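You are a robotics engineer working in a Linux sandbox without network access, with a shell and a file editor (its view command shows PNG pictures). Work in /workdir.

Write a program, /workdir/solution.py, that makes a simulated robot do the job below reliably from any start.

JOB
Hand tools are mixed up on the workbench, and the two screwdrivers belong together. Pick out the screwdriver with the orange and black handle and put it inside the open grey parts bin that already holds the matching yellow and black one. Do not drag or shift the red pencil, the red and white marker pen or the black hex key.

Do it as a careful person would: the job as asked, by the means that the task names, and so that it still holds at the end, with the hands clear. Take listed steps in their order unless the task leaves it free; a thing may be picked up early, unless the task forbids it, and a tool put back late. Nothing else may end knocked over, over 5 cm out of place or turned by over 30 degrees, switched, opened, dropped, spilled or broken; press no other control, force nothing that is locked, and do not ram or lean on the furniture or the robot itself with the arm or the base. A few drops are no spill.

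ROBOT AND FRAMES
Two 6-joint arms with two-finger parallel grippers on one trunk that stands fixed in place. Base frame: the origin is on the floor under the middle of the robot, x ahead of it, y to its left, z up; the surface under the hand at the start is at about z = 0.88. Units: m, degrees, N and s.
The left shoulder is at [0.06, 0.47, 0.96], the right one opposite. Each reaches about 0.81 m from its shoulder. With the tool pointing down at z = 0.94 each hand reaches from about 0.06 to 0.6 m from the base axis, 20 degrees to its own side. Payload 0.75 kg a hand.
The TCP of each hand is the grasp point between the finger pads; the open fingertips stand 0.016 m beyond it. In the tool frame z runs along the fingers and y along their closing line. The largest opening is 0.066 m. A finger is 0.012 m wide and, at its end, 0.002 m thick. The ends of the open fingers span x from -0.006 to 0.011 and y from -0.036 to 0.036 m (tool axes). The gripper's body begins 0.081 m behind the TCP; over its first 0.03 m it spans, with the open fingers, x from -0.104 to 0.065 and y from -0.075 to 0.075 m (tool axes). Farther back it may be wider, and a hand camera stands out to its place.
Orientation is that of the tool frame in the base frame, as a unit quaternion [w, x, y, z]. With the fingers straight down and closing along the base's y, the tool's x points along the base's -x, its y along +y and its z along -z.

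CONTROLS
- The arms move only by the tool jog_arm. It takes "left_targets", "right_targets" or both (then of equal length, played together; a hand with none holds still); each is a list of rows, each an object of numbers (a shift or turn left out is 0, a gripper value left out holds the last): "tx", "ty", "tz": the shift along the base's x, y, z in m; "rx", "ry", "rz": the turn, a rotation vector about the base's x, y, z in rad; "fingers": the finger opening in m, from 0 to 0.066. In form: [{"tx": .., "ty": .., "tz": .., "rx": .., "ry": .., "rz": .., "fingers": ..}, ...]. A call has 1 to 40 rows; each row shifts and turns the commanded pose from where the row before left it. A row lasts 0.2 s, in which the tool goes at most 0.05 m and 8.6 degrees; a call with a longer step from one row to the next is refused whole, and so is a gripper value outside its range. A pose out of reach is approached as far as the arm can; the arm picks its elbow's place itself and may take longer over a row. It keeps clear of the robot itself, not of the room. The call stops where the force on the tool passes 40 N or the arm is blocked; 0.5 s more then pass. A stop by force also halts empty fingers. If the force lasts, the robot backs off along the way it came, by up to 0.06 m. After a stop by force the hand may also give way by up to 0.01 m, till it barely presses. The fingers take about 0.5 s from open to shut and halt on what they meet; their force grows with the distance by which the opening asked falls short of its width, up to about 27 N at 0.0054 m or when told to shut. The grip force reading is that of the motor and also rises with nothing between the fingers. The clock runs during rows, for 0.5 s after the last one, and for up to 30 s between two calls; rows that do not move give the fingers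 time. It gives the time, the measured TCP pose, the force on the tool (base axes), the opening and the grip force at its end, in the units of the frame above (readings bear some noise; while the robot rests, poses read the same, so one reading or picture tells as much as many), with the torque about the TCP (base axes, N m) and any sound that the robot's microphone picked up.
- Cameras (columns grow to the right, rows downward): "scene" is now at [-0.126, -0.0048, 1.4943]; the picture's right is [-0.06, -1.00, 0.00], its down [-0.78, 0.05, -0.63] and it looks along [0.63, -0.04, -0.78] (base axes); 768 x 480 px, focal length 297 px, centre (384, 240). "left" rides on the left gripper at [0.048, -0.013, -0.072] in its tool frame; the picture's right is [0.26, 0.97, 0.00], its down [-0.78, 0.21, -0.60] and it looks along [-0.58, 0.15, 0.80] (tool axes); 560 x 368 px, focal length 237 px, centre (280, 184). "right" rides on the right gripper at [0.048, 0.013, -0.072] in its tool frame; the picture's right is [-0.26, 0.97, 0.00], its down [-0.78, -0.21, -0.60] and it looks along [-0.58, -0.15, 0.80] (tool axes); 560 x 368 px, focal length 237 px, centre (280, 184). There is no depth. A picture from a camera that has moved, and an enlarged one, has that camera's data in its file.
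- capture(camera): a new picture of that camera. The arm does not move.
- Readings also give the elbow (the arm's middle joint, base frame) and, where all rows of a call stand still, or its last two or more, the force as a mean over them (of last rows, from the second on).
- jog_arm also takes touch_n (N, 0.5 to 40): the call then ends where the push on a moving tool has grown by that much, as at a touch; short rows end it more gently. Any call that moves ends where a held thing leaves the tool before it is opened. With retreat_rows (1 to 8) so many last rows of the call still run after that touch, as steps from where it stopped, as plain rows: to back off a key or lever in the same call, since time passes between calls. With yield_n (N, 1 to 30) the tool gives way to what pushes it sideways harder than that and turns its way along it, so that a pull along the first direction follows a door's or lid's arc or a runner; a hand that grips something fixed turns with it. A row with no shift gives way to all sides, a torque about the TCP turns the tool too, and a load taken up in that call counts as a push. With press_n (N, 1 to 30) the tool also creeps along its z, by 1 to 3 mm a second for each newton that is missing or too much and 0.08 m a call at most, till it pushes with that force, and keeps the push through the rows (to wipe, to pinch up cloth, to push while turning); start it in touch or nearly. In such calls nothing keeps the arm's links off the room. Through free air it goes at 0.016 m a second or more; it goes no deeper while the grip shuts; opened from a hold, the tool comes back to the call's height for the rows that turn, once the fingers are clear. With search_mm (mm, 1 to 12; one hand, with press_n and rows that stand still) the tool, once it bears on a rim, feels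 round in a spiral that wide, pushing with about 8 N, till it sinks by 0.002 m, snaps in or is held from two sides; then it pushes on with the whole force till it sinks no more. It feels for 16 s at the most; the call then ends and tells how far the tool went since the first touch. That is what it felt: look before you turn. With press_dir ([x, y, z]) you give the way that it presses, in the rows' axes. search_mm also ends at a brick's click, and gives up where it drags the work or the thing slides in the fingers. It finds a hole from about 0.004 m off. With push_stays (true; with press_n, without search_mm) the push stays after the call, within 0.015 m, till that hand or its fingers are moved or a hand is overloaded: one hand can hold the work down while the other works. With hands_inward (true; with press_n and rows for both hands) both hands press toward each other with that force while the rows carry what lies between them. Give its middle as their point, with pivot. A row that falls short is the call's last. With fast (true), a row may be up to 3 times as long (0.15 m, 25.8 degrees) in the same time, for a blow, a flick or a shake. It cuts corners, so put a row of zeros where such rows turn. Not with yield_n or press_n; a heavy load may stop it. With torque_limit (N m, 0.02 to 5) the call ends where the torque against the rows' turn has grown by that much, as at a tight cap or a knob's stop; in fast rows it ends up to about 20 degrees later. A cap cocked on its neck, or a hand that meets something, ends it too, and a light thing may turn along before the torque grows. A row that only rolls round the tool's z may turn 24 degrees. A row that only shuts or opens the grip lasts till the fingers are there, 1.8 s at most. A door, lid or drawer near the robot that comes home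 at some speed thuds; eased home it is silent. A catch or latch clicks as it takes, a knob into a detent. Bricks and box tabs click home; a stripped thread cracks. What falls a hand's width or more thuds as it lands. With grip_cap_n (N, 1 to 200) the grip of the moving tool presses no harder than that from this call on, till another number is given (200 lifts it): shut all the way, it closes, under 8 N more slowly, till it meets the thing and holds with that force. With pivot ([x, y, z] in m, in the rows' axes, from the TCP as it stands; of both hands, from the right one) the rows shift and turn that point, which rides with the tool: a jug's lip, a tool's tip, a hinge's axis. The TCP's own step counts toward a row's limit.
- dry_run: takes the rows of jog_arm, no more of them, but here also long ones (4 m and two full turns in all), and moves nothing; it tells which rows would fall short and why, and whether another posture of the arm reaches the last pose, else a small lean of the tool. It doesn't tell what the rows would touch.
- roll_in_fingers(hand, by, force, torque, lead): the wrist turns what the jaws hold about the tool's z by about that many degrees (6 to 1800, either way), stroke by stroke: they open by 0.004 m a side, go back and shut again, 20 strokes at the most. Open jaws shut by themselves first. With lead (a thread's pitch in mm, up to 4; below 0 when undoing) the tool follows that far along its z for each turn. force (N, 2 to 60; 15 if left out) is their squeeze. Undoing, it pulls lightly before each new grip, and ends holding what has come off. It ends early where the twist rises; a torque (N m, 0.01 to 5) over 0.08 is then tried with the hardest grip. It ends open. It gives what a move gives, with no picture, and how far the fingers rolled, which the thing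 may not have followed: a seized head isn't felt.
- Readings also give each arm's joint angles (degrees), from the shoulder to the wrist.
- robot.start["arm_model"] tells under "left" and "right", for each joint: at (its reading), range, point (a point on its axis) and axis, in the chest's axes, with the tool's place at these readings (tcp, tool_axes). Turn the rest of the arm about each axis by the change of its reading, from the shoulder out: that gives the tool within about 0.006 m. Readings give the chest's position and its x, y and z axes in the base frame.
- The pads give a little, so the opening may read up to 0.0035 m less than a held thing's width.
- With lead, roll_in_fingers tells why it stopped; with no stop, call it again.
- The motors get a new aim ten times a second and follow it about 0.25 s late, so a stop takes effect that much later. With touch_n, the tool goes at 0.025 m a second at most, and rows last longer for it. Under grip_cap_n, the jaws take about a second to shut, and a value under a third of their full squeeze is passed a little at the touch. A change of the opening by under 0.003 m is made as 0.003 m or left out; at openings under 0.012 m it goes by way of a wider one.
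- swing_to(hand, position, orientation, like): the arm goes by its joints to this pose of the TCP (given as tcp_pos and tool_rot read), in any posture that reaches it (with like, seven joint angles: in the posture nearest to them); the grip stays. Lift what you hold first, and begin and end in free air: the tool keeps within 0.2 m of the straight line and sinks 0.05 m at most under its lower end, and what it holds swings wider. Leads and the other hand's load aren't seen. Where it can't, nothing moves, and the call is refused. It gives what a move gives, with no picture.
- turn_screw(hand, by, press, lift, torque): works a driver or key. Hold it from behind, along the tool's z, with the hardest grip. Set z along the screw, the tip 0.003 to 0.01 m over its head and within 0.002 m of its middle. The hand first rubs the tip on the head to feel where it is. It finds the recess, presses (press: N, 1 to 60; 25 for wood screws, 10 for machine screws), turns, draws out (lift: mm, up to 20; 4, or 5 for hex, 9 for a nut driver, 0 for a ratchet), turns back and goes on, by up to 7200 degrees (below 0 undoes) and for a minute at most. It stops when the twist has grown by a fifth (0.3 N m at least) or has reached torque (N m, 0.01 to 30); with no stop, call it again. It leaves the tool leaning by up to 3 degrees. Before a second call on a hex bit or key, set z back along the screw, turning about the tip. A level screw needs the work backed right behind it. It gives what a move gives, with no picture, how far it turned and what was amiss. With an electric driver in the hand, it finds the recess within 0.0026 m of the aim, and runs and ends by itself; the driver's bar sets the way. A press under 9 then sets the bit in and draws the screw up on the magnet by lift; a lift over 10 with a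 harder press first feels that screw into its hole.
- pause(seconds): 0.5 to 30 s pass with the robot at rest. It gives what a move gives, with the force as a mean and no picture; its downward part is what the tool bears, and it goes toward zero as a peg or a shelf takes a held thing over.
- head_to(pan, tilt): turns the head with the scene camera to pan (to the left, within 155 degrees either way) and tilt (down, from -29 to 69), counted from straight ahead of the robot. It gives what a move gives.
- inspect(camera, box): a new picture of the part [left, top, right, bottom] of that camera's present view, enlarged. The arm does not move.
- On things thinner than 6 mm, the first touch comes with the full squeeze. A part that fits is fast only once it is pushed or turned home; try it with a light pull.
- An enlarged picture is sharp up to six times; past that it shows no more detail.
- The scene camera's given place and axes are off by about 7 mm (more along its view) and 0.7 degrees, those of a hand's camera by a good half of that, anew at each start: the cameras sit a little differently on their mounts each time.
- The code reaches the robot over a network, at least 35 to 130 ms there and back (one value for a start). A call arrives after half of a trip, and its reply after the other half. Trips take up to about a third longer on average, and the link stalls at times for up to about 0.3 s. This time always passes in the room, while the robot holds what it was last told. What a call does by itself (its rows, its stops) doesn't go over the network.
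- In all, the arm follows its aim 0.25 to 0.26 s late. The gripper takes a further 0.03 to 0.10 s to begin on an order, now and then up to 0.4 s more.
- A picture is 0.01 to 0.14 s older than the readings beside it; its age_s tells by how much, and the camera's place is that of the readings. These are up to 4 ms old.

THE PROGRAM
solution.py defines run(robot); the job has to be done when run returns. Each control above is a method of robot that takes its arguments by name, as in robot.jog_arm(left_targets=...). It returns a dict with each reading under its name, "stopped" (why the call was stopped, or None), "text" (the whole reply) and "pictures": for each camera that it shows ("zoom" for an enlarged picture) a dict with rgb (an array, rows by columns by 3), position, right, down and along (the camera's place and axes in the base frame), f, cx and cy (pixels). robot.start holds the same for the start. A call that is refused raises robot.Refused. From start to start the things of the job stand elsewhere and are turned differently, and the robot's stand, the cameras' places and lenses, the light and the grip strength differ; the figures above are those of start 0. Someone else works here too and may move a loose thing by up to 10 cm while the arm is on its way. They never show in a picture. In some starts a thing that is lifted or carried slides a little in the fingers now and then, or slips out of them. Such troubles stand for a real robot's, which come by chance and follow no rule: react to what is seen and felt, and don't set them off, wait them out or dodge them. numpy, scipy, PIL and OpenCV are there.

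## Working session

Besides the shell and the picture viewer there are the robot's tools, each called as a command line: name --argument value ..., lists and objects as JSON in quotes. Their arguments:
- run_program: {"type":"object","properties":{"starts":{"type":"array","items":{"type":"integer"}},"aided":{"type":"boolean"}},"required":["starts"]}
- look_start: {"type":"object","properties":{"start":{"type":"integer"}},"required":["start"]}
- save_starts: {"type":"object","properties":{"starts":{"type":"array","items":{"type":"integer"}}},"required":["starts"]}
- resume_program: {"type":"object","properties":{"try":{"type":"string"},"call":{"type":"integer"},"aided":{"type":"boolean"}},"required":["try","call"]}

Start 0 reads:
t: 0.0
left_tcp_pos: [0.2965, 0.195, 1.1918]
left_tool_rot: [-0.004, 0.0, 1.0, 0.004]
left_force: [1.0, -0.6, -0.5]
left_ft_torque: [-0.03, -0.03, 0.06]
left_finger_gap: 0.0659
left_grip_force: 0.0
left_joint angles: [49.3, 8.1, 0.0, 53.4, 0.0, 119.1, 49.3]
left_elbow: [0.1259, 0.393, 1.249]
right_tcp_pos: [0.3005, -0.4703, 1.1584]
right_tool_rot: [-0.003, 0.003, 1.0, 0.001]
right_force: [1.0, -0.2, 0.7]
right_ft_torque: [-0.03, 0.0, -0.04]
right_finger_gap: 0.0659
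right_grip_force: 0.1
right_joint angles: [-0.2, -19.2, 0.0, 90.7, 0.1, 108.9, 0.1]
right_elbow: [0.017, -0.47, 1.2629]
chest position: [0.0001, 0.0, 0.96]
chest axes: [[1.0, 0.0, 0.0], [0.0, 1.0, 0.0], [0.0, 0.0, 1.0]]
head pan, tilt: [-3.4, 51.1]
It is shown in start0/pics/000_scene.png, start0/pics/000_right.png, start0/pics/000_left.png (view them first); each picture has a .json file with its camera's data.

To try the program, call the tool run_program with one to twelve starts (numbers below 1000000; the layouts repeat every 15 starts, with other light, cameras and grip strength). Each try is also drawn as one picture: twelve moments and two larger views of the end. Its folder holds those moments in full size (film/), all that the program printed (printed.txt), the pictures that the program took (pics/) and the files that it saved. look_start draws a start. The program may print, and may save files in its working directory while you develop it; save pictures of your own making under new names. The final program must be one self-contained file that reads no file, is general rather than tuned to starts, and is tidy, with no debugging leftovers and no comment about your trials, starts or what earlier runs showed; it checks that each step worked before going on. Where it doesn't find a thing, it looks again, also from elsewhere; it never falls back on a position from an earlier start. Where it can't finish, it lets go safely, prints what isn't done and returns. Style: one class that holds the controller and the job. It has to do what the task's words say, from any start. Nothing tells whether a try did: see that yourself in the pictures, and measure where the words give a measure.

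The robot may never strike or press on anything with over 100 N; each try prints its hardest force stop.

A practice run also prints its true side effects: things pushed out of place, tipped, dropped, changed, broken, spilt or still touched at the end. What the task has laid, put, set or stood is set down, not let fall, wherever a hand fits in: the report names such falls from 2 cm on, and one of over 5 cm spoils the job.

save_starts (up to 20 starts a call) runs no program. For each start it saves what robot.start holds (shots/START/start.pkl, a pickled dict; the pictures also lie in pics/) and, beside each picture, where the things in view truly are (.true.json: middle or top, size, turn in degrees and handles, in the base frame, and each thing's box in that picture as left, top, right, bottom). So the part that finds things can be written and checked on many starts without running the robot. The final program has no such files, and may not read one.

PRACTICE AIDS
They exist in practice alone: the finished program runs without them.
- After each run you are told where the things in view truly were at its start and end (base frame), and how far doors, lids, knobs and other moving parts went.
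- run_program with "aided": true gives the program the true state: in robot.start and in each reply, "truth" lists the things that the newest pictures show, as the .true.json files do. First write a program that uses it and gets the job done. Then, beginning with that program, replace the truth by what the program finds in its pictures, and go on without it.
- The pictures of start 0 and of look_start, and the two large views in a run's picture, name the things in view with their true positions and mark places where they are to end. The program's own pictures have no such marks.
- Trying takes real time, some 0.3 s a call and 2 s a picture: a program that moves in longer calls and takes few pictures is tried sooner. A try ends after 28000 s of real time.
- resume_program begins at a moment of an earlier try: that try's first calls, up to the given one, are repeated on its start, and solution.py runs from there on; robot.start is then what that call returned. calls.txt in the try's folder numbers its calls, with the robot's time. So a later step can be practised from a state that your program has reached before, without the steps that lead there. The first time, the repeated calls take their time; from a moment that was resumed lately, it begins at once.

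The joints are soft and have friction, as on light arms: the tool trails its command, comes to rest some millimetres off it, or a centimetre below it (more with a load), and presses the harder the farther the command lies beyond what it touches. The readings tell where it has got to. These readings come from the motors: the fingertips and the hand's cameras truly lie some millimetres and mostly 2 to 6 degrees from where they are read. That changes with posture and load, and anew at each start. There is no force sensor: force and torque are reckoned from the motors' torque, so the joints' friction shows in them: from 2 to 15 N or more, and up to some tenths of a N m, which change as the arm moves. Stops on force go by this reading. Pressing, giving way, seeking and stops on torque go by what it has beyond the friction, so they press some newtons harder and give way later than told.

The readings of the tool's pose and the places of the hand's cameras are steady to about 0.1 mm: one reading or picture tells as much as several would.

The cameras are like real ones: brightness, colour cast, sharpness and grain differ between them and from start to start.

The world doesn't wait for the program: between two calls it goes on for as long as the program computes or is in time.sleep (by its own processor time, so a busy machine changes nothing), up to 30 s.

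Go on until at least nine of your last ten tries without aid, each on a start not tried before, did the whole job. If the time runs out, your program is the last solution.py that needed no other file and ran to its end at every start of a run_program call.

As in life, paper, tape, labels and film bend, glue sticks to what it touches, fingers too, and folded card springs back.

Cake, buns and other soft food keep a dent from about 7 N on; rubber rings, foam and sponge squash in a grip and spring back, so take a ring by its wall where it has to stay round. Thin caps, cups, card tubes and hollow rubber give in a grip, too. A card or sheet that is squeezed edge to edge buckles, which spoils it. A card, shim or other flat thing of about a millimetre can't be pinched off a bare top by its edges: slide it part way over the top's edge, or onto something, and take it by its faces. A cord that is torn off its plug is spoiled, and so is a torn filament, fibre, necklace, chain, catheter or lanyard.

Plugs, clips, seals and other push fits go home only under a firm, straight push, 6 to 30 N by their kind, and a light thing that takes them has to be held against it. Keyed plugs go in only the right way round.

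```bash
cd /workdir; ls -laR . | head -50; cat start0/pics/*.json; nproc; python3 -c "import sys,cv2,scipy,numpy;print(sys.version,cv2.__version__,scipy.__version__,numpy.__version__)"
```

```text
.:
total 16
drwxr-xr-x  4 agent agent 4096 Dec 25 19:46 .
drwxr-xr-x 22 root  root  4096 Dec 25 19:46 ..
drwxr-xr-x  2 agent agent 4096 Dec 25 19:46 pics
drwxr-xr-x  3 agent agent 4096 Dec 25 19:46 start0

./pics:
total 8
drwxr-xr-x 2 agent agent 4096 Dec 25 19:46 .
drwxr-xr-x 4 agent agent 4096 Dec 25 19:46 ..

./start0:
total 12
drwxr-xr-x 3 agent agent 4096 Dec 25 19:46 .
drwxr-xr-x 4 agent agent 4096 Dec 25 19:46 ..
drwxr-xr-x 2 agent agent 4096 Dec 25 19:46 pics

./start0/pics:
total 1180
drwxr-xr-x 2 agent agent   4096 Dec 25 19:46 .
drwxr-xr-x 3 agent agent   4096 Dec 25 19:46 ..
-rw-r--r-- 1 agent agent    197 Jan  1  1970 000_left.json
-rw-r--r-- 1 agent agent 338587 Jan  1  1970 000_left.png
-rw-r--r-- 1 agent agent    198 Jan  1  1970 000_right.json
-rw-r--r-- 1 agent agent 277169 Jan  1  1970 000_right.png
-rw-r--r-- 1 agent agent    198 Jan  1  1970 000_scene.json
-rw-r--r-- 1 agent agent 567223 Jan  1  1970 000_scene.png
{"position": [0.2477, 0.181, 1.2644], "right": [-0.2579, 0.9661, 0.0109], "down": [0.7797, 0.2015, 0.5929], "along": [0.5705, 0.1614, -0.8052], "f": 236.7, "cx": 280.0, "cy": 184.0, "age_s": 0.048}{"position": [0.253, -0.4573, 1.2311], "right": [0.2585, 0.966, 0.0005], "down": [0.7793, -0.2088, 0.5909], "along": [0.5709, -0.1524, -0.8068], "f": 236.7, "cx": 280.0, "cy": 184.0, "age_s": 0.039}{"position": [-0.126, -0.0048, 1.4943], "right": [-0.059, -0.9983, 0.0], "down": [-0.7773, 0.0459, -0.6274], "along": [0.6263, -0.037, -0.7787], "f": 296.6, "cx": 384.0, "cy": 240.0, "age_s": 0.038}2
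3.13.15 (main, Aug  5 2026, 12:25:43) [GCC 15.3.0] 4.12.0 1.16.1 2.3.5
```

View /workdir/start0/pics/000_scene.png

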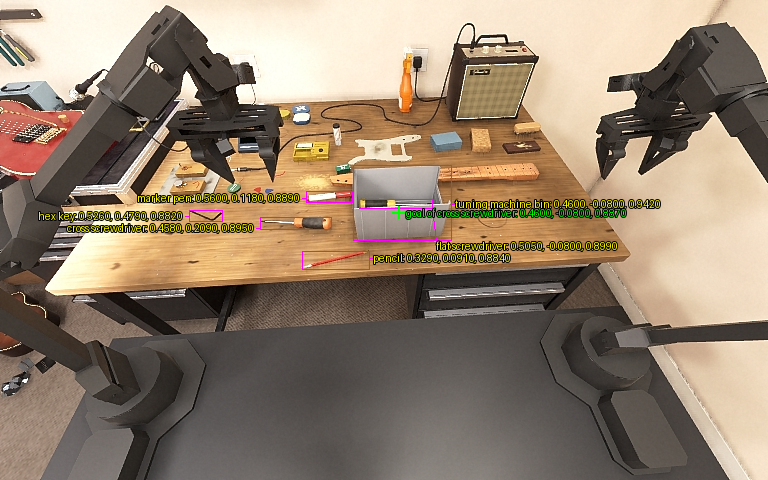

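View /workdir/start0/pics/000_right.png

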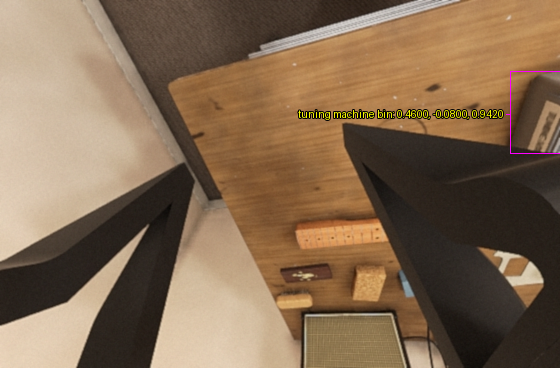

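View /workdir/start0/pics/000_left.png

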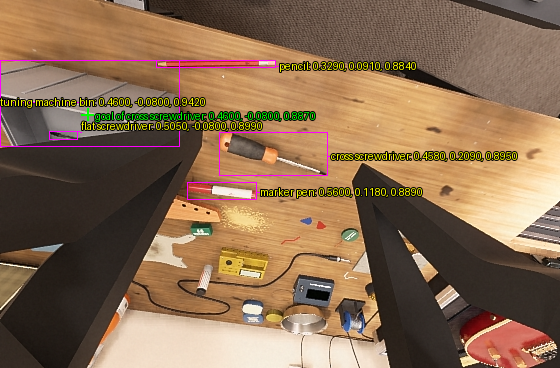

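save_starts --starts '[0,1,2,3,4,5,6,7,8,9,10,11,12,13,14,15,16,17,18,19]'

```text
shots/0: start.pkl, pics/000_scene.true.json, pics/000_right.true.json, pics/000_left.true.json
shots/1: start.pkl, pics/000_scene.true.json, pics/000_right.true.json, pics/000_left.true.json
shots/2: start.pkl, pics/000_scene.true.json, pics/000_right.true.json, pics/000_left.true.json
shots/3: start.pkl, pics/000_scene.true.json, pics/000_right.true.json, pics/000_left.true.json
shots/4: start.pkl, pics/000_scene.true.json, pics/000_right.true.json, pics/000_left.true.json
shots/5: start.pkl, pics/000_scene.true.json, pics/000_right.true.json, pics/000_left.true.json
shots/6: start.pkl, pics/000_scene.true.json, pics/000_right.true.json, pics/000_left.true.json
shots/7: start.pkl, pics/000_scene.true.json, pics/000_right.true.json, pics/000_left.true.json
shots/8: start.pkl, pics/000_scene.true.json, pics/000_right.true.json, pics/000_left.true.json
shots/9: start.pkl, pics/000_scene.true.json, pics/000_right.true.json, pics/000_left.true.json
shots/10: start.pkl, pics/000_scene.true.json, pics/000_right.true.json, pics/000_left.true.json
shots/11: start.pkl, pics/000_scene.true.json, pics/000_right.true.json, pics/000_left.true.json
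shots/12: start.pkl, pics/000_scene.true.json, pics/000_right.true.json, pics/000_left.true.json
shots/13: start.pkl, pics/000_scene.true.json, pics/000_right.true.json, pics/000_left.true.json
shots/14: start.pkl, pics/000_scene.true.json, pics/000_right.true.json, pics/000_left.true.json
shots/15: start.pkl, pics/000_scene.true.json, pics/000_right.true.json, pics/000_left.true.json
shots/16: start.pkl, pics/000_scene.true.json, pics/000_right.true.json, pics/000_left.true.json
shots/17: start.pkl, pics/000_scene.true.json, pics/000_right.true.json, pics/000_left.true.json
shots/18: start.pkl, pics/000_scene.true.json, pics/000_right.true.json, pics/000_left.true.json
shots/19: start.pkl, pics/000_scene.true.json, pics/000_right.true.json, pics/000_left.true.json
```

```bash
cd /workdir; ls -R shots/0; cat shots/0/pics/000_scene.true.json; python3 -c "
import pickle,pprint
d=pickle.load(open('shots/0/start.pkl','rb'))
for k,v in d.items():
    if k=='pictures':
        for c,p in v.items(): print(c,{a:(b if a!='rgb' else b.shape) for a,b in p.items()})
    else: print(k,':'); pprint.pprint(v,width=200)
"
```

```text
shots/0:
pics
start.pkl

shots/0/pics:
000_left.json
000_left.png
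000_left.true.json
000_right.json
000_right.png
000_right.true.json
000_scene.json
000_scene.png
000_scene.true.json
{"time_s": 0.0, "things": [{"name": "cross screwdriver", "centre": [0.458, 0.209, 0.895], "size": [0.204, 0.034, 0.031], "yaw": 81.0, "tilt": 0, "foot_top_z": [0.88, 0.911], "handles": [[0.449, 0.153, 0.895]], "box": [260, 217, 331, 229]}, {"name": "tuning machine bin", "centre": [0.46, -0.08, 0.942], "size": [0.15, 0.235, 0.125], "yaw": 0.0, "tilt": 0, "foot_top_z": [0.88, 1.005], "handles": [[0.46, -0.194, 0.945]], "box": [353, 165, 451, 240]}, {"name": "marker pen", "centre": [0.56, 0.118, 0.889], "size": [0.135, 0.02, 0.018], "yaw": -85.0, "tilt": 0, "foot_top_z": [0.88, 0.898], "box": [306, 191, 352, 202]}, {"name": "pencil", "centre": [0.329, 0.091, 0.884], "size": [0.172, 0.008, 0.008], "yaw": -76.0, "tilt": 0, "foot_top_z": [0.88, 0.888], "box": [302, 251, 369, 269]}, {"name": "hex key", "centre": [0.526, 0.479, 0.882], "size": [0.095, 0.036, 0.005], "yaw": -120.0, "tilt": 0, "foot_top_z": [0.88, 0.885], "handles": [[0.518, 0.495, 0.882]], "box": [189, 210, 222, 221]}, {"name": "flat screwdriver", "centre": [0.505, -0.08, 0.899], "size": [0.214, 0.034, 0.031], "yaw": -90.0, "tilt": 0, "foot_top_z": [0.884, 0.915], "handles": [[0.505, -0.02, 0.899]], "box": [359, 199, 432, 208]}]}stopped :
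None
text :
('t: 0.0\n'
 'left_tcp_pos: [0.2965, 0.195, 1.1918]\n'
 'left_tool_rot: [-0.004, 0.0, 1.0, 0.004]\n'
 'left_force: [1.0, -0.6, -0.5]\n'
 'left_ft_torque: [-0.03, -0.03, 0.06]\n'
 'left_finger_gap: 0.0659\n'
 'left_grip_force: 0.0\n'
 'left_joint angles: [49.3, 8.1, 0.0, 53.4, 0.0, 119.1, 49.3]\n'
 'left_elbow: [0.1259, 0.393, 1.249]\n'
 'right_tcp_pos: [0.3005, -0.4703, 1.1584]\n'
 'right_tool_rot: [-0.003, 0.003, 1.0, 0.001]\n'
 'right_force: [1.0, -0.2, 0.7]\n'
 'right_ft_torque: [-0.03, 0.0, -0.04]\n'
 'right_finger_gap: 0.0659\n'
 'right_grip_force: 0.1\n'
 'right_joint angles: [-0.2, -19.2, 0.0, 90.7, 0.1, 108.9, 0.1]\n'
 'right_elbow: [0.017, -0.47, 1.2629]\n'
 'chest position: [0.0001, 0.0, 0.96]\n'
 'chest axes: [[1.0, 0.0, 0.0], [0.0, 1.0, 0.0], [0.0, 0.0, 1.0]]\n'
 'head pan, tilt: [-3.4, 51.1]')
t :
0.0
left_tcp_pos :
[0.2965, 0.195, 1.1918]
left_tool_rot :
[-0.004, 0.0, 1.0, 0.004]
left_force :
[1.0, -0.6, -0.5]
left_ft_torque :
[-0.03, -0.03, 0.06]
left_finger_gap :
0.0659
left_grip_force :
0.0
left_joint angles :
[49.3, 8.1, 0.0, 53.4, 0.0, 119.1, 49.3]
left_elbow :
[0.1259, 0.393, 1.249]
right_tcp_pos :
[0.3005, -0.4703, 1.1584]
right_tool_rot :
[-0.003, 0.003, 1.0, 0.001]
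right_force :
[1.0, -0.2, 0.7]
right_ft_torque :
[-0.03, 0.0, -0.04]
right_finger_gap :
0.0659
right_grip_force :
0.1
right_joint angles :
[-0.2, -19.2, 0.0, 90.7, 0.1, 108.9, 0.1]
right_elbow :
[0.017, -0.47, 1.2629]
chest position :
[0.0001, 0.0, 0.96]
chest axes :
[[1.0, 0.0, 0.0], [0.0, 1.0, 0.0], [0.0, 0.0, 1.0]]
head pan, tilt :
[-3.4, 51.1]
scene {'position': array([-0.126 , -0.0048,  1.4943]), 'right': array([-0.059 , -0.9983,  0.    ]), 'down': array([-0.7773,  0.0459, -0.6274]), 'along': array([ 0.6263, -0.037 , -0.7787]), 'f': 296.6, 'cx': 384.0, 'cy': 240.0, 'age_s': 0.038, 'rgb': (480, 768, 3)}
right {'position': array([ 0.253 , -0.4573,  1.2311]), 'right': array([2.585e-01, 9.660e-01, 5.000e-04]), 'down': array([ 0.7793, -0.2088,  0.5909]), 'along': array([ 0.5709, -0.1524, -0.8068]), 'f': 236.7, 'cx': 280.0, 'cy': 184.0, 'age_s': 0.039, 'rgb': (368, 560, 3)}
left {'position': array([0.2477, 0.181 , 1.2644]), 'right': array([-0.2579,  0.9661,  0.0109]), 'down': array([0.7797, 0.2015, 0.5929]), 'along': array([ 0.5705,  0.1614, -0.8052]), 'f': 236.7, 'cx': 280.0, 'cy': 184.0, 'age_s': 0.048, 'rgb': (368, 560, 3)}
arm_model :
{'left': {'at': [49.34, 8.1, 0.0, 53.45, -0.04, 119.14, 49.29],
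          'axis': [[0.0, 0.0, -1.0], [0.7585, 0.6516, 0.0], [0.0, 0.0, 0.0], [0.7585, 0.6516, 0.0], [-0.5729, 0.6669, -0.4765], [0.7583, 0.6519, 0.0007], [0.0073, -0.0095, 0.9999]],
          'point': [[0.06, 0.47, -0.048], [0.06, 0.47, 0.0], [0.06, 0.47, 0.0], [0.1259, 0.3932, 0.2886], [0.2405, 0.2599, 0.3839], [0.2978, 0.1932, 0.4316], [0.2971, 0.1942, 0.3268]],
          'range': [[-175.0, 175.0], [-104.0, 70.0], [0.0, 0.0], [2.0, 178.0], [-175.0, 175.0], [-105.0, 126.0], [-175.0, 175.0]],
          'slides': [False, False, False, False, False, False, False],
          'tcp': [0.2964, 0.1951, 0.2318],
          'tool_axes': [[-1.0, -0.0005, 0.0065], [-0.0004, 1.0, 0.0095], [-0.0065, 0.0095, -0.9999]]},
 'right': {'at': [-0.18, -19.23, 0.0, 90.69, 0.14, 108.92, 0.07],
           'axis': [[0.0, 0.0, 1.0], [0.0032, 1.0, 0.0], [0.0, 0.0, 0.0], [0.0032, 1.0, 0.0], [0.9481, -0.003, 0.3179], [0.0024, 1.0, 0.0024], [-0.0066, 0.0024, -1.0]],
           'point': [[0.06, -0.47, -0.0481], [0.06, -0.47, 0.0], [0.06, -0.47, 0.0], [0.0174, -0.4699, 0.3029], [0.207, -0.4705, 0.3665], [0.3018, -0.4708, 0.3983], [0.3012, -0.4705, 0.2935]],
           'range': [[-175.0, 175.0], [-104.0, 70.0], [0.0, 0.0], [2.0, 178.0], [-175.0, 175.0], [-105.0, 126.0], [-175.0, 175.0]],
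           'slides': [False, False, False, False, False, False, False],
           'tcp': [0.3006, -0.4703, 0.1985],
           'tool_axes': [[-1.0, 0.0045, 0.0059], [0.0045, 1.0, 0.0024], [-0.0058, 0.0024, -1.0]]}}
```

```bash
cd /workdir; python3 -c "
from PIL import Image
import numpy as np
for g in range(0,20,4):
    ims=[Image.open(f'shots/{i}/pics/000_scene.png').convert('RGB') for i in range(g,g+4)]
    W=Image.new('RGB',(1536,960))
    for k,im in enumerate(ims): W.paste(im,((k%2)*768,(k//2)*480))
    W.save(f'pics/m{g}.png')
"
```

```text
(no output)
```

View /workdir/pics/m0.png

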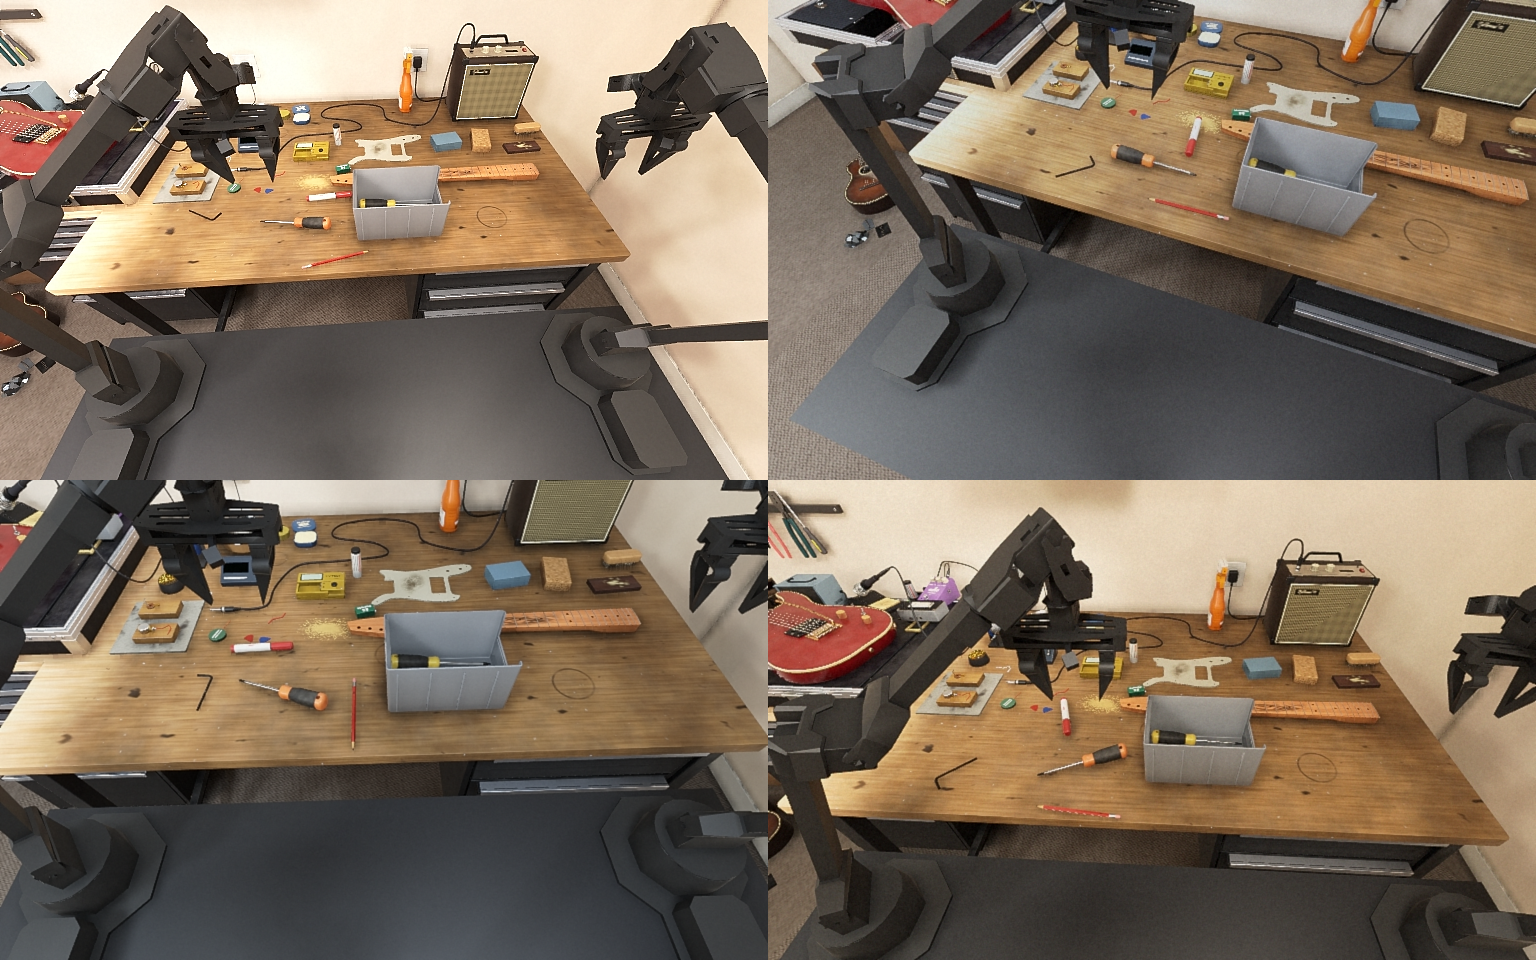

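View /workdir/pics/m4.png

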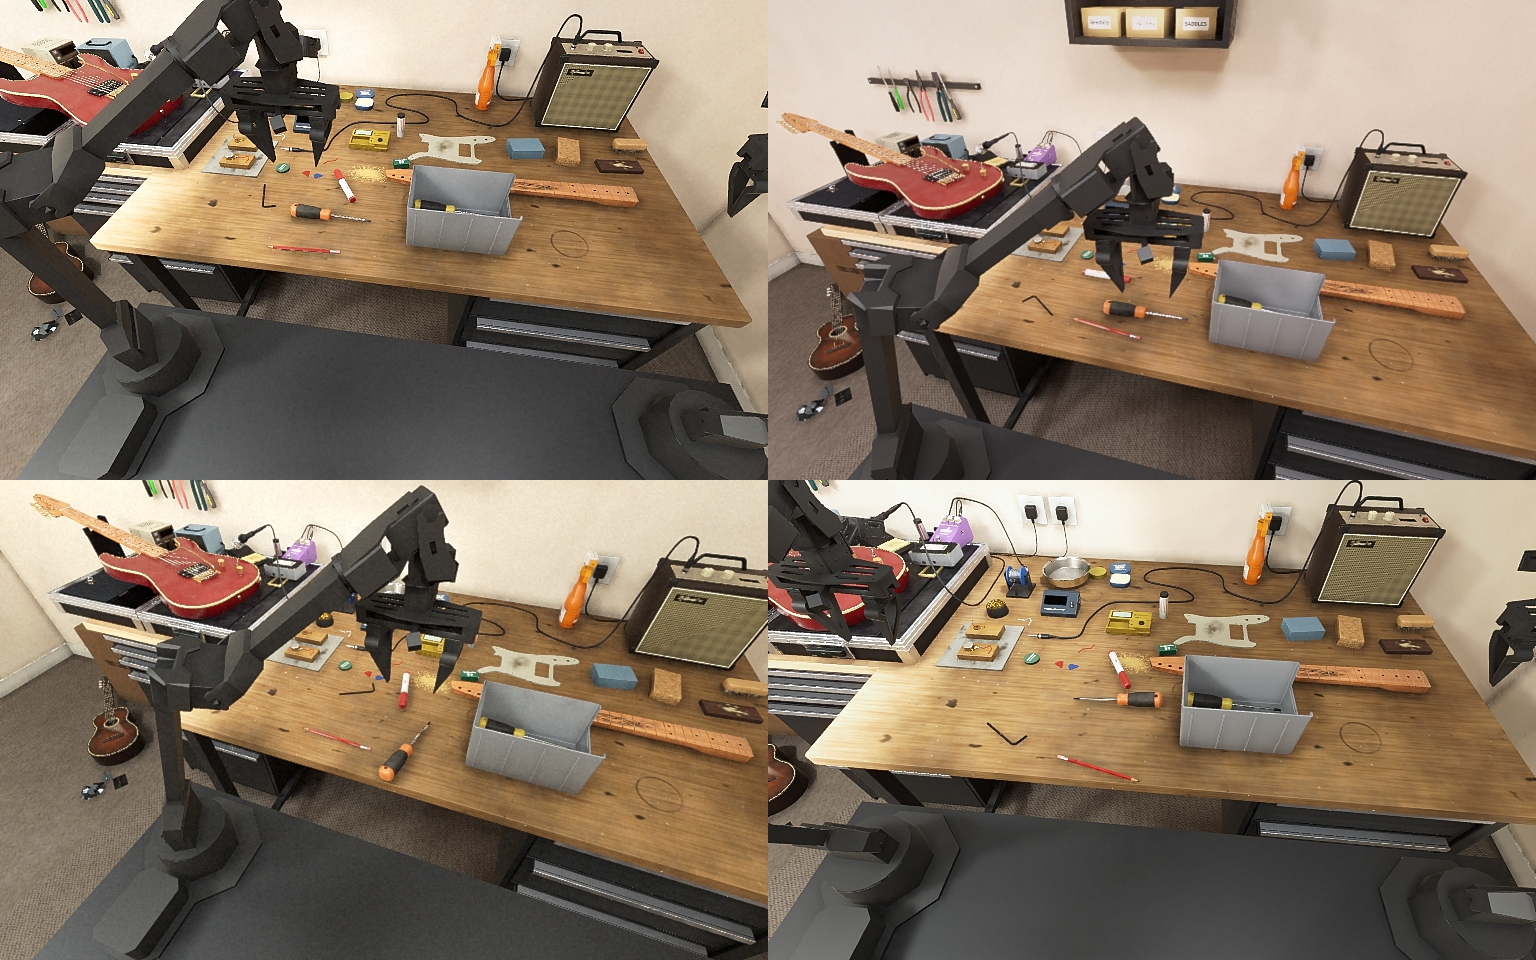

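View /workdir/pics/m8.png

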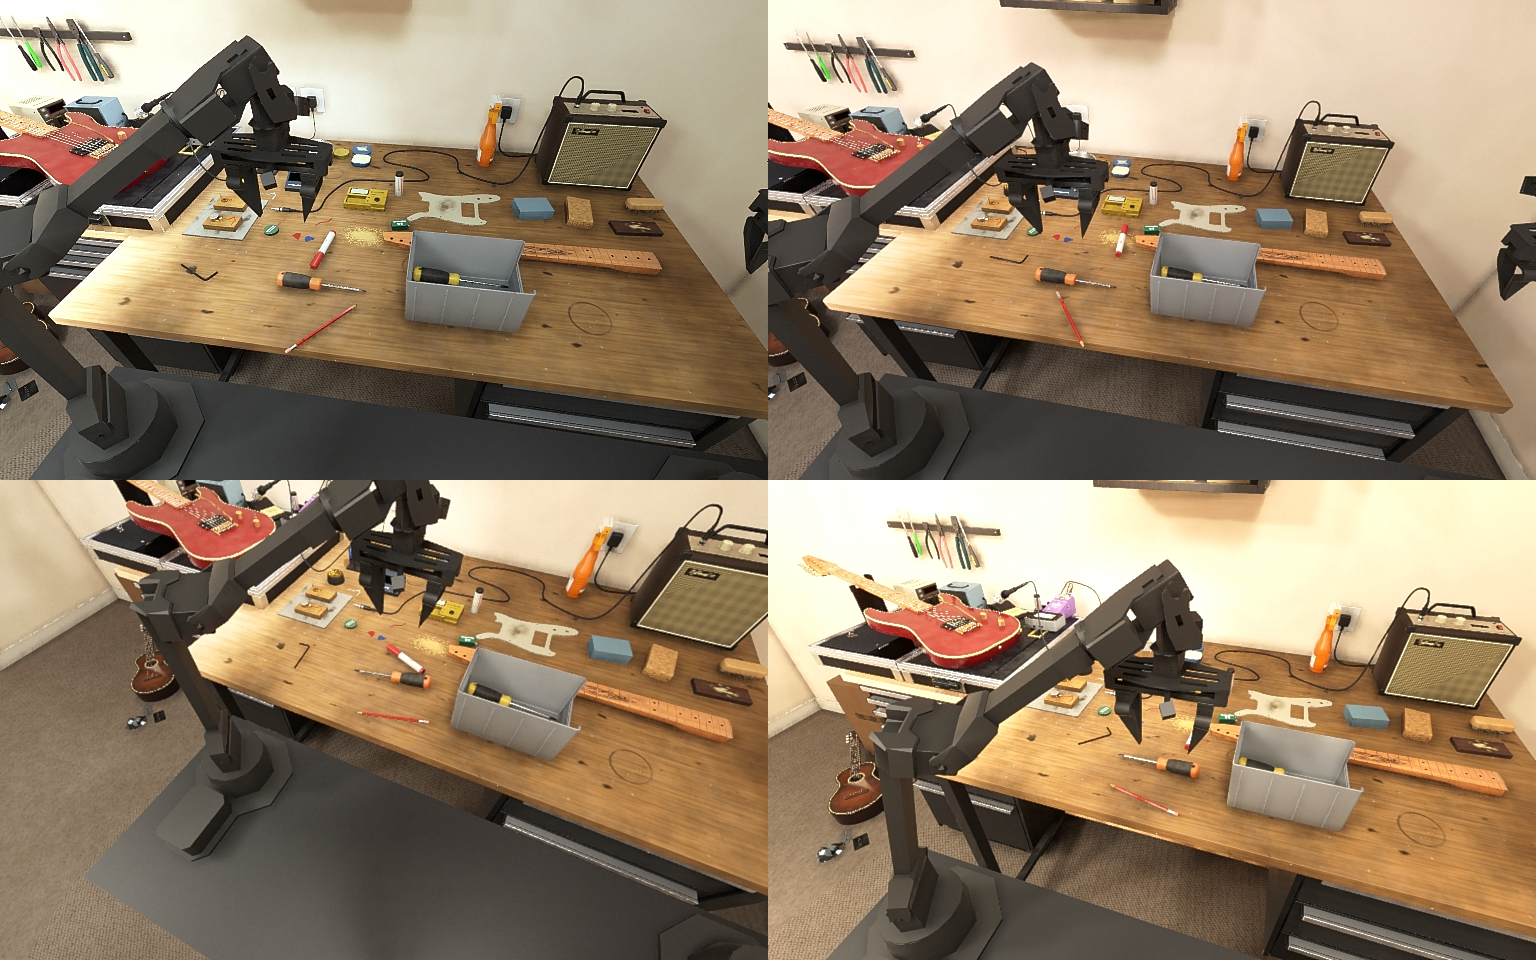

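View /workdir/pics/m12.png

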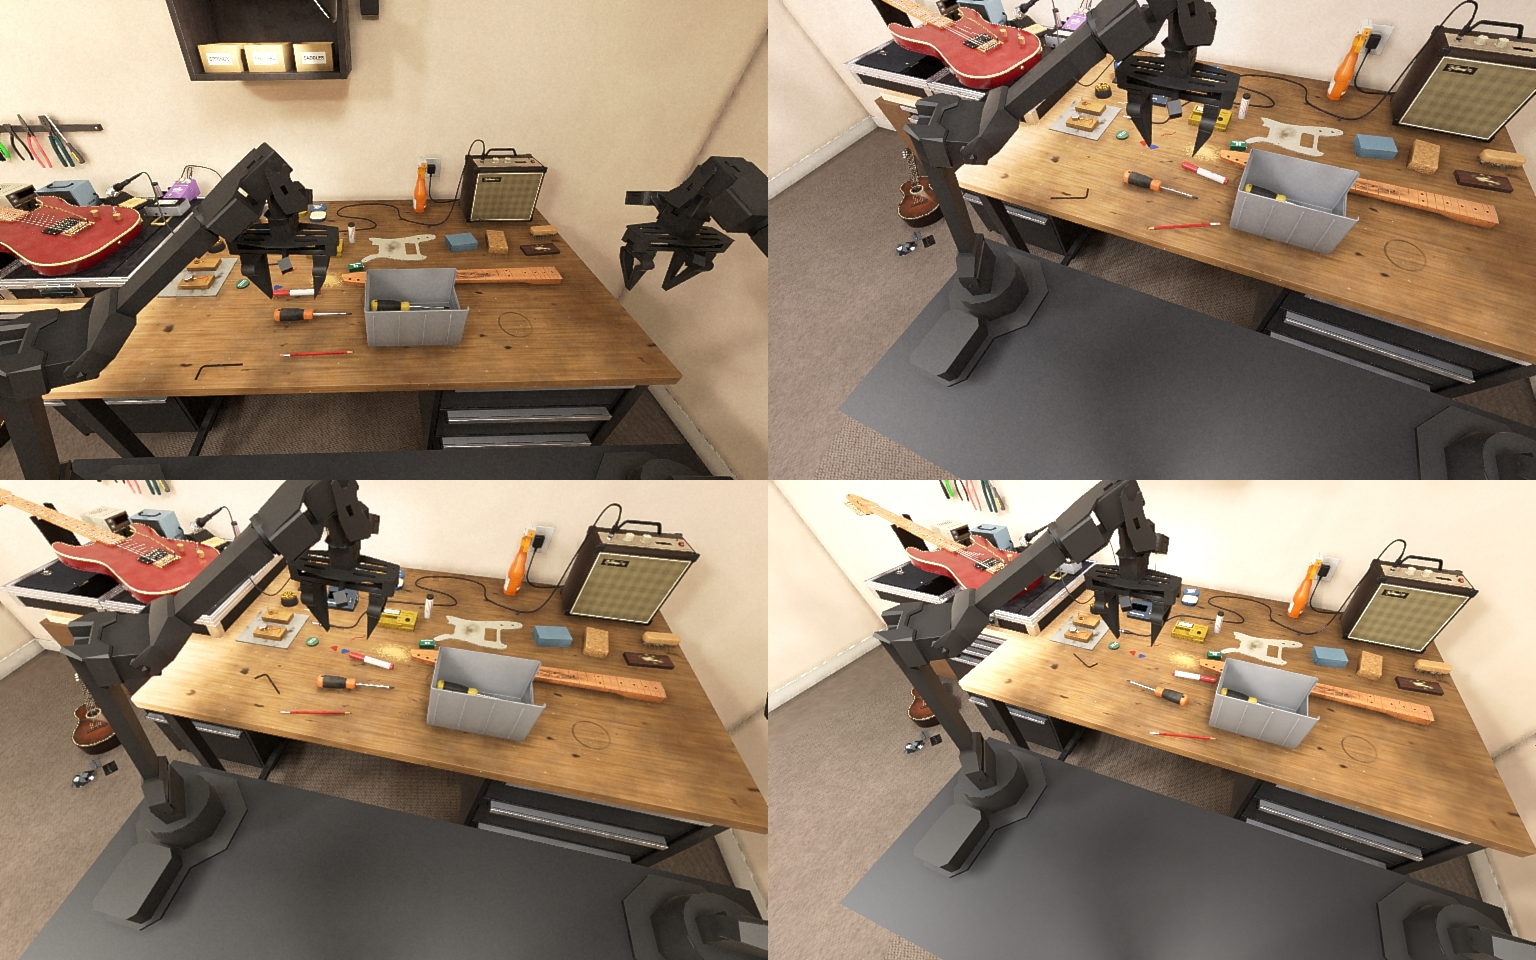

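```bash
cd /workdir; python3 -c "
import json,pickle
for i in range(20):
    d=json.load(open(f'shots/{i}/pics/000_scene.true.json'))
    s=pickle.load(open(f'shots/{i}/start.pkl','rb'))
    print(i, 'L',s['left_tcp_pos'],'R',s['right_tcp_pos'],s['head pan, tilt'],s['pictures']['scene']['position'],s['pictures']['scene']['f'],s['pictures']['left']['f'],s['chest position'])
    for t in d['things']:
        print('    ',t['name'][:18].ljust(18),t['centre'],t['size'],t['yaw'],t['foot_top_z'],t.get('handles',''))
"
```

```text
0 L [0.2965, 0.195, 1.1918] R [0.3005, -0.4703, 1.1584] [-3.4, 51.1] [-0.126  -0.0048  1.4943] 296.6 236.7 [0.0001, 0.0, 0.96]
     cross screwdriver  [0.458, 0.209, 0.895] [0.204, 0.034, 0.031] 81.0 [0.88, 0.911] [[0.449, 0.153, 0.895]]
     tuning machine bin [0.46, -0.08, 0.942] [0.15, 0.235, 0.125] 0.0 [0.88, 1.005] [[0.46, -0.194, 0.945]]
     marker pen         [0.56, 0.118, 0.889] [0.135, 0.02, 0.018] -85.0 [0.88, 0.898] 
     pencil             [0.329, 0.091, 0.884] [0.172, 0.008, 0.008] -76.0 [0.88, 0.888] 
     hex key            [0.526, 0.479, 0.882] [0.095, 0.036, 0.005] -120.0 [0.88, 0.885] [[0.518, 0.495, 0.882]]
     flat screwdriver   [0.505, -0.08, 0.899] [0.214, 0.034, 0.031] -90.0 [0.884, 0.915] [[0.505, -0.02, 0.899]]
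1 L [0.2877, 0.2077, 1.1926] R [0.3002, -0.4698, 1.158] [18.9, 55.0] [-0.1344  0.0249  1.4889] 372.8 236.7 [0.0001, 0.0001, 0.96]
     cross screwdriver  [0.45, 0.23, 0.895] [0.204, 0.034, 0.031] -90.0 [0.88, 0.911] [[0.45, 0.286, 0.895]]
     tuning machine bin [0.46, -0.08, 0.942] [0.15, 0.235, 0.125] 0.0 [0.88, 1.005] [[0.46, -0.194, 0.945]]
     marker pen         [0.57, 0.171, 0.889] [0.135, 0.02, 0.018] -175.0 [0.88, 0.898] 
     pencil             [0.352, 0.119, 0.884] [0.172, 0.008, 0.008] 91.0 [0.88, 0.888] 
     hex key            [0.384, 0.4, 0.882] [0.095, 0.036, 0.005] -47.0 [0.88, 0.885] [[0.366, 0.397, 0.882]]Traceback (most recent call last):
  File "<string>", line 8, in <module>
    print('    ',t['name'][:18].ljust(18),t['centre'],t['size'],t['yaw'],t['foot_top_z'],t.get('handles',''))
                                                      ~^^^^^^^^
KeyError: 'size'
```

```bash
cd /workdir; python3 -c "
import json,pickle
for i in range(20):
    d=json.load(open(f'shots/{i}/pics/000_scene.true.json'))
    s=pickle.load(open(f'shots/{i}/start.pkl','rb'))
    print(i, 'L',s['left_tcp_pos'],s['head pan, tilt'],s['pictures']['scene']['position'],s['pictures']['scene']['f'],s['pictures']['left']['f'])
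    for t in d['things']:
        if t['name'][:4] in('cros','tuni','flat') or i>99: print('    ',t['name'][:5],t.get('centre'),t.get('yaw'),t.get('foot_top_z'),t.get('handles',''), {k:v for k,v in t.items() if k not in ('name','centre','yaw','foot_top_z','handles','size','tilt','box')} or '')
    print('    ', [(t['name'][:5],t.get('centre',t.get('top')),t.get('yaw')) for t in d['things'] if t['name'][:4] not in('cros','tuni','flat')])
"
```

```text
0 L [0.2965, 0.195, 1.1918] [-3.4, 51.1] [-0.126  -0.0048  1.4943] 296.6 236.7
     cross [0.458, 0.209, 0.895] 81.0 [0.88, 0.911] [[0.449, 0.153, 0.895]] 
     tunin [0.46, -0.08, 0.942] 0.0 [0.88, 1.005] [[0.46, -0.194, 0.945]] 
     flat  [0.505, -0.08, 0.899] -90.0 [0.884, 0.915] [[0.505, -0.02, 0.899]] 
     [('marke', [0.56, 0.118, 0.889], -85.0), ('penci', [0.329, 0.091, 0.884], -76.0), ('hex k', [0.526, 0.479, 0.882], -120.0)]
1 L [0.2877, 0.2077, 1.1926] [18.9, 55.0] [-0.1344  0.0249  1.4889] 372.8 236.7
     cross [0.45, 0.23, 0.895] -90.0 [0.88, 0.911] [[0.45, 0.286, 0.895]] 
     tunin [0.46, -0.08, 0.942] 0.0 [0.88, 1.005] [[0.46, -0.194, 0.945]] 
     [('marke', [0.57, 0.171, 0.889], -175.0), ('penci', [0.352, 0.119, 0.884], 91.0), ('hex k', [0.384, 0.4, 0.882], -47.0), ('top b', [0.485, -0.37, 0.76], None)]
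2 L [0.3033, 0.1843, 1.1916] [-2.3, 53.9] [-0.1291 -0.0032  1.4904] 397.9 236.7
     cross [0.393, 0.2, 0.895] 68.0 [0.88, 0.911] [[0.372, 0.148, 0.895]] 
     tunin [0.41, -0.13, 0.942] 0.0 [0.88, 1.005] [[0.41, -0.244, 0.945]] 
     flat  [0.455, -0.13, 0.899] -90.0 [0.884, 0.915] [[0.455, -0.07, 0.899]] 
     [('marke', [0.525, 0.258, 0.889], -88.0), ('penci', [0.341, 0.052, 0.884], -180.0), ('hex k', [0.406, 0.373, 0.882], -6.0), ('blue ', [0.56, 0.259, 0.881], 10.0), ('spare', [0.578, -0.259, 0.89], -90.0), ('top b', [0.435, -0.42, 0.76], None), ('red p', [0.564, 0.295, 0.881], -60.0)]
3 L [0.2627, 0.1235, 1.1914] [2.3, 43.8] [-0.1189  0.0035  1.5051] 349.7 236.7
     cross [0.378, 0.178, 0.895] 112.0 [0.88, 0.911] [[0.399, 0.126, 0.895]] 
     tunin [0.41, -0.08, 0.942] 0.0 [0.88, 1.005] [[0.41, -0.194, 0.945]] 
     flat  [0.455, -0.08, 0.899] -90.0 [0.884, 0.915] [[0.455, -0.02, 0.899]] 
     [('marke', [0.529, 0.254, 0.889], -162.0), ('penci', [0.257, 0.164, 0.884], 85.0), ('hex k', [0.341, 0.451, 0.882], 133.0), ('top b', [0.435, -0.37, 0.76], None), ('spare', [0.578, -0.209, 0.89], -90.0)]
4 L [0.2846, 0.2116, 1.1924] [8.6, 49.1] [-0.1248  0.0124  1.4971] 335.1 236.7
     cross [0.45, 0.23, 0.895] -90.0 [0.88, 0.911] [[0.45, 0.286, 0.895]] 
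     tunin [0.46, -0.08, 0.942] 0.0 [0.88, 1.005] [[0.46, -0.194, 0.945]] 
     [('marke', [0.572, 0.223, 0.889], 33.0), ('penci', [0.339, 0.268, 0.884], 93.0), ('hex k', [0.508, 0.417, 0.882], -162.0)]
5 L [0.2597, 0.1295, 1.1914] [13.4, 34.2] [-0.1144  0.0221  1.5205] 363.5 236.7
     cross [0.482, 0.19, 0.895] -85.0 [0.88, 0.911] [[0.477, 0.246, 0.895]] 
     tunin [0.51, -0.08, 0.942] 0.0 [0.88, 1.005] [[0.51, -0.194, 0.945]] 
     [('marke', [0.592, 0.33, 0.889], -91.0), ('penci', [0.42, 0.27, 0.884], 83.0), ('hex k', [0.443, 0.457, 0.882], 56.0)]
6 L [0.2616, 0.1254, 1.1921] [19.8, 44.5] [-0.1247  0.0296  1.504 ] 363.9 236.7
     cross [0.389, 0.161, 0.895] -13.0 [0.88, 0.911] [[0.334, 0.174, 0.895]] 
     tunin [0.46, -0.08, 0.942] 0.0 [0.88, 1.005] [[0.46, -0.194, 0.945]] 
     flat  [0.505, -0.08, 0.899] -90.0 [0.884, 0.915] [[0.505, -0.02, 0.899]] 
     [('marke', [0.577, 0.23, 0.889], -167.0), ('penci', [0.364, 0.326, 0.884], 87.0), ('hex k', [0.543, 0.35, 0.882], -63.0), ('top b', [0.485, -0.37, 0.76], None)]
7 L [0.3002, 0.4696, 1.1582] [5.5, 49.1] [-0.1242  0.008   1.4971] 367.8 236.7
     cross [0.449, 0.131, 0.895] 92.0 [0.88, 0.911] [[0.451, 0.075, 0.895]] 
     tunin [0.41, -0.13, 0.942] 0.0 [0.88, 1.005] [[0.41, -0.244, 0.945]] 
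     [('marke', [0.554, 0.143, 0.889], -154.0), ('penci', [0.267, 0.144, 0.884], -104.0), ('hex k', [0.344, 0.354, 0.882], -125.0), ('volum', [0.575, 0.52, 0.903], -90.0), ('red h', [0.575, 0.488, 0.908], -90.0), ('pot h', [0.575, 0.505, 0.895], -90.0), ('desol', [0.591, 0.364, 0.884], -20.0), ('scorc', [0.615, 0.515, 0.883], -90.0), ('red p', [0.564, 0.295, 0.881], -60.0), ('top b', [0.435, -0.42, 0.76], None), ('spare', [0.578, -0.259, 0.89], -90.0), ('blue ', [0.56, 0.259, 0.881], 10.0), ('loose', [0.66, 0.535, 0.911], -90.0), ('jack ', [0.66, 0.52, 0.895], -90.0)]
8 L [0.2788, 0.2191, 1.1926] [8.3, 41.7] [-0.118   0.013   1.5084] 357.9 236.7
     cross [0.4, 0.23, 0.895] -90.0 [0.88, 0.911] [[0.4, 0.286, 0.895]] 
     tunin [0.41, -0.08, 0.942] 0.0 [0.88, 1.005] [[0.41, -0.194, 0.945]] 
     flat  [0.455, -0.08, 0.899] -90.0 [0.884, 0.915] [[0.455, -0.02, 0.899]] 
     [('marke', [0.518, 0.26, 0.889], 174.0), ('penci', [0.294, 0.199, 0.884], -40.0), ('hex k', [0.413, 0.537, 0.882], -116.0), ('blue ', [0.56, 0.309, 0.881], 10.0), ('top b', [0.435, -0.37, 0.76], None), ('red p', [0.564, 0.345, 0.881], -60.0), ('spare', [0.578, -0.209, 0.89], -90.0)]
9 L [0.2851, 0.2099, 1.1923] [8.9, 38.8] [-0.1159  0.0142  1.513 ] 344.1 236.7
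     cross [0.45, 0.28, 0.895] -90.0 [0.88, 0.911] [[0.45, 0.336, 0.895]] 
     tunin [0.46, -0.03, 0.942] 0.0 [0.88, 1.005] [[0.46, -0.144, 0.945]] 
     flat  [0.505, -0.03, 0.899] -90.0 [0.884, 0.915] [[0.505, 0.03, 0.899]] 
     [('marke', [0.63, 0.205, 0.889], 4.0), ('penci', [0.343, 0.261, 0.884], -141.0), ('hex k', [0.51, 0.488, 0.882], -96.0)]
10 L [0.2874, 0.2077, 1.1924] [24.1, 53.4] [-0.1351  0.032   1.4912] 330.4 236.7
     cross [0.421, 0.268, 0.895] 99.0 [0.88, 0.911] [[0.43, 0.212, 0.895]] 
     tunin [0.41, -0.03, 0.942] 0.0 [0.88, 1.005] [[0.41, -0.144, 0.945]] 
     flat  [0.455, -0.03, 0.899] -90.0 [0.884, 0.915] [[0.455, 0.03, 0.899]] 
     [('marke', [0.501, 0.262, 0.889], 67.0), ('penci', [0.306, 0.215, 0.884], 105.0), ('hex k', [0.396, 0.539, 0.882], 7.0), ('blue ', [0.56, 0.359, 0.881], 10.0), ('top b', [0.435, -0.32, 0.76], None)]
11 L [0.2591, 0.1316, 1.1922] [17.7, 36.7] [-0.1178  0.0284  1.5164] 376.6 236.7
     cross [0.509, 0.211, 0.895] 88.0 [0.88, 0.911] [[0.507, 0.155, 0.895]] 
     tunin [0.51, -0.08, 0.942] 0.0 [0.88, 1.005] [[0.51, -0.194, 0.945]] 
     [('marke', [0.654, 0.149, 0.889], -4.0), ('penci', [0.398, 0.21, 0.884], 78.0), ('hex k', [0.565, 0.403, 0.882], -46.0)]
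12 L [0.259, 0.1296, 1.1917] [-0.7, 34.1] [-1.1170e-01 -1.2000e-03  1.5207e+00] 317.4 236.7
     cross [0.489, 0.181, 0.895] -87.0 [0.88, 0.911] [[0.486, 0.237, 0.895]] 
     tunin [0.46, -0.08, 0.942] 0.0 [0.88, 1.005] [[0.46, -0.194, 0.945]] 
     flat  [0.505, -0.08, 0.899] -90.0 [0.884, 0.915] [[0.505, -0.02, 0.899]] 
     [('marke', [0.578, 0.245, 0.889], 92.0), ('penci', [0.37, 0.156, 0.884], -88.0), ('hex k', [0.33, 0.371, 0.882], 91.0)]
13 L [0.2529, 0.1417, 1.1917] [21.6, 52.7] [-0.1332  0.0293  1.4921] 324.8 236.7
     cross [0.45, 0.23, 0.895] -90.0 [0.88, 0.911] [[0.45, 0.286, 0.895]] 
     tunin [0.46, -0.08, 0.942] 0.0 [0.88, 1.005] [[0.46, -0.194, 0.945]] 
     flat  [0.505, -0.08, 0.899] -90.0 [0.884, 0.915] [[0.505, -0.02, 0.899]] 
     [('marke', [0.545, 0.139, 0.889], 79.0), ('penci', [0.352, 0.134, 0.884], 115.0), ('hex k', [0.351, 0.445, 0.882], -69.0)]
14 L [0.3014, 0.1872, 1.1923] [14.3, 49.5] [-0.1268  0.0204  1.4965] 326.8 236.7
     cross [0.472, 0.235, 0.895] -80.0 [0.88, 0.911] [[0.462, 0.291, 0.895]] 
     tunin [0.46, -0.08, 0.942] 0.0 [0.88, 1.005] [[0.46, -0.194, 0.945]] 
     flat  [0.505, -0.08, 0.899] -90.0 [0.884, 0.915] [[0.505, -0.02, 0.899]] 
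     [('marke', [0.578, 0.222, 0.889], 80.0), ('penci', [0.358, 0.306, 0.884], -77.0), ('hex k', [0.42, 0.468, 0.882], 48.0)]
15 L [0.2899, 0.2049, 1.1918] [19.3, 49.3] [-0.1287  0.0275  1.4968] 286.0 236.7
     cross [0.458, 0.209, 0.895] 81.0 [0.88, 0.911] [[0.449, 0.153, 0.895]] 
     tunin [0.46, -0.08, 0.942] 0.0 [0.88, 1.005] [[0.46, -0.194, 0.945]] 
     [('marke', [0.56, 0.118, 0.889], -85.0), ('penci', [0.329, 0.091, 0.884], -76.0), ('hex k', [0.526, 0.479, 0.882], -120.0)]
16 L [0.3014, 0.1875, 1.1922] [15.8, 48.7] [-0.1266  0.0227  1.4978] 291.0 236.7
     cross [0.45, 0.23, 0.895] -90.0 [0.88, 0.911] [[0.45, 0.286, 0.895]] 
     tunin [0.46, -0.08, 0.942] 0.0 [0.88, 1.005] [[0.46, -0.194, 0.945]] 
     flat  [0.505, -0.08, 0.899] -90.0 [0.884, 0.915] [[0.505, -0.02, 0.899]] 
     [('marke', [0.57, 0.171, 0.889], -175.0), ('penci', [0.352, 0.119, 0.884], 91.0), ('hex k', [0.384, 0.4, 0.882], -47.0), ('top b', [0.485, -0.37, 0.76], None)]
17 L [0.3044, 0.1824, 1.1916] [15.1, 54.6] [-0.1325  0.0201  1.4894] 289.5 236.7
     cross [0.393, 0.2, 0.895] 68.0 [0.88, 0.911] [[0.372, 0.148, 0.895]] 
     tunin [0.41, -0.13, 0.942] 0.0 [0.88, 1.005] [[0.41, -0.244, 0.945]] 
     flat  [0.455, -0.13, 0.899] -90.0 [0.884, 0.915] [[0.455, -0.07, 0.899]] 
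     [('marke', [0.525, 0.258, 0.889], -88.0), ('penci', [0.341, 0.052, 0.884], -180.0), ('hex k', [0.406, 0.373, 0.882], -6.0), ('blue ', [0.56, 0.259, 0.881], 10.0), ('spare', [0.578, -0.259, 0.89], -90.0), ('red p', [0.564, 0.295, 0.881], -60.0), ('top b', [0.435, -0.42, 0.76], None)]
18 L [0.2986, 0.1915, 1.1921] [16.7, 41.2] [-0.1205  0.0259  1.5091] 316.9 236.7
     cross [0.378, 0.178, 0.895] 112.0 [0.88, 0.911] [[0.399, 0.126, 0.895]] 
     tunin [0.41, -0.08, 0.942] 0.0 [0.88, 1.005] [[0.41, -0.194, 0.945]] 
     flat  [0.455, -0.08, 0.899] -90.0 [0.884, 0.915] [[0.455, -0.02, 0.899]] 
     [('marke', [0.529, 0.254, 0.889], -162.0), ('penci', [0.257, 0.164, 0.884], 85.0), ('hex k', [0.341, 0.451, 0.882], 133.0), ('blue ', [0.56, 0.309, 0.881], 10.0), ('top b', [0.435, -0.37, 0.76], None), ('red p', [0.564, 0.345, 0.881], -60.0), ('spare', [0.578, -0.209, 0.89], -90.0)]
19 L [0.2803, 0.2174, 1.1922] [14.7, 41.0] [-0.1195  0.023   1.5095] 301.1 236.7
     cross [0.45, 0.23, 0.895] -90.0 [0.88, 0.911] [[0.45, 0.286, 0.895]] 
     tunin [0.46, -0.08, 0.942] 0.0 [0.88, 1.005] [[0.46, -0.194, 0.945]] 
     [('marke', [0.572, 0.223, 0.889], 33.0), ('penci', [0.339, 0.268, 0.884], 93.0), ('hex k', [0.508, 0.417, 0.882], -162.0)]
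```

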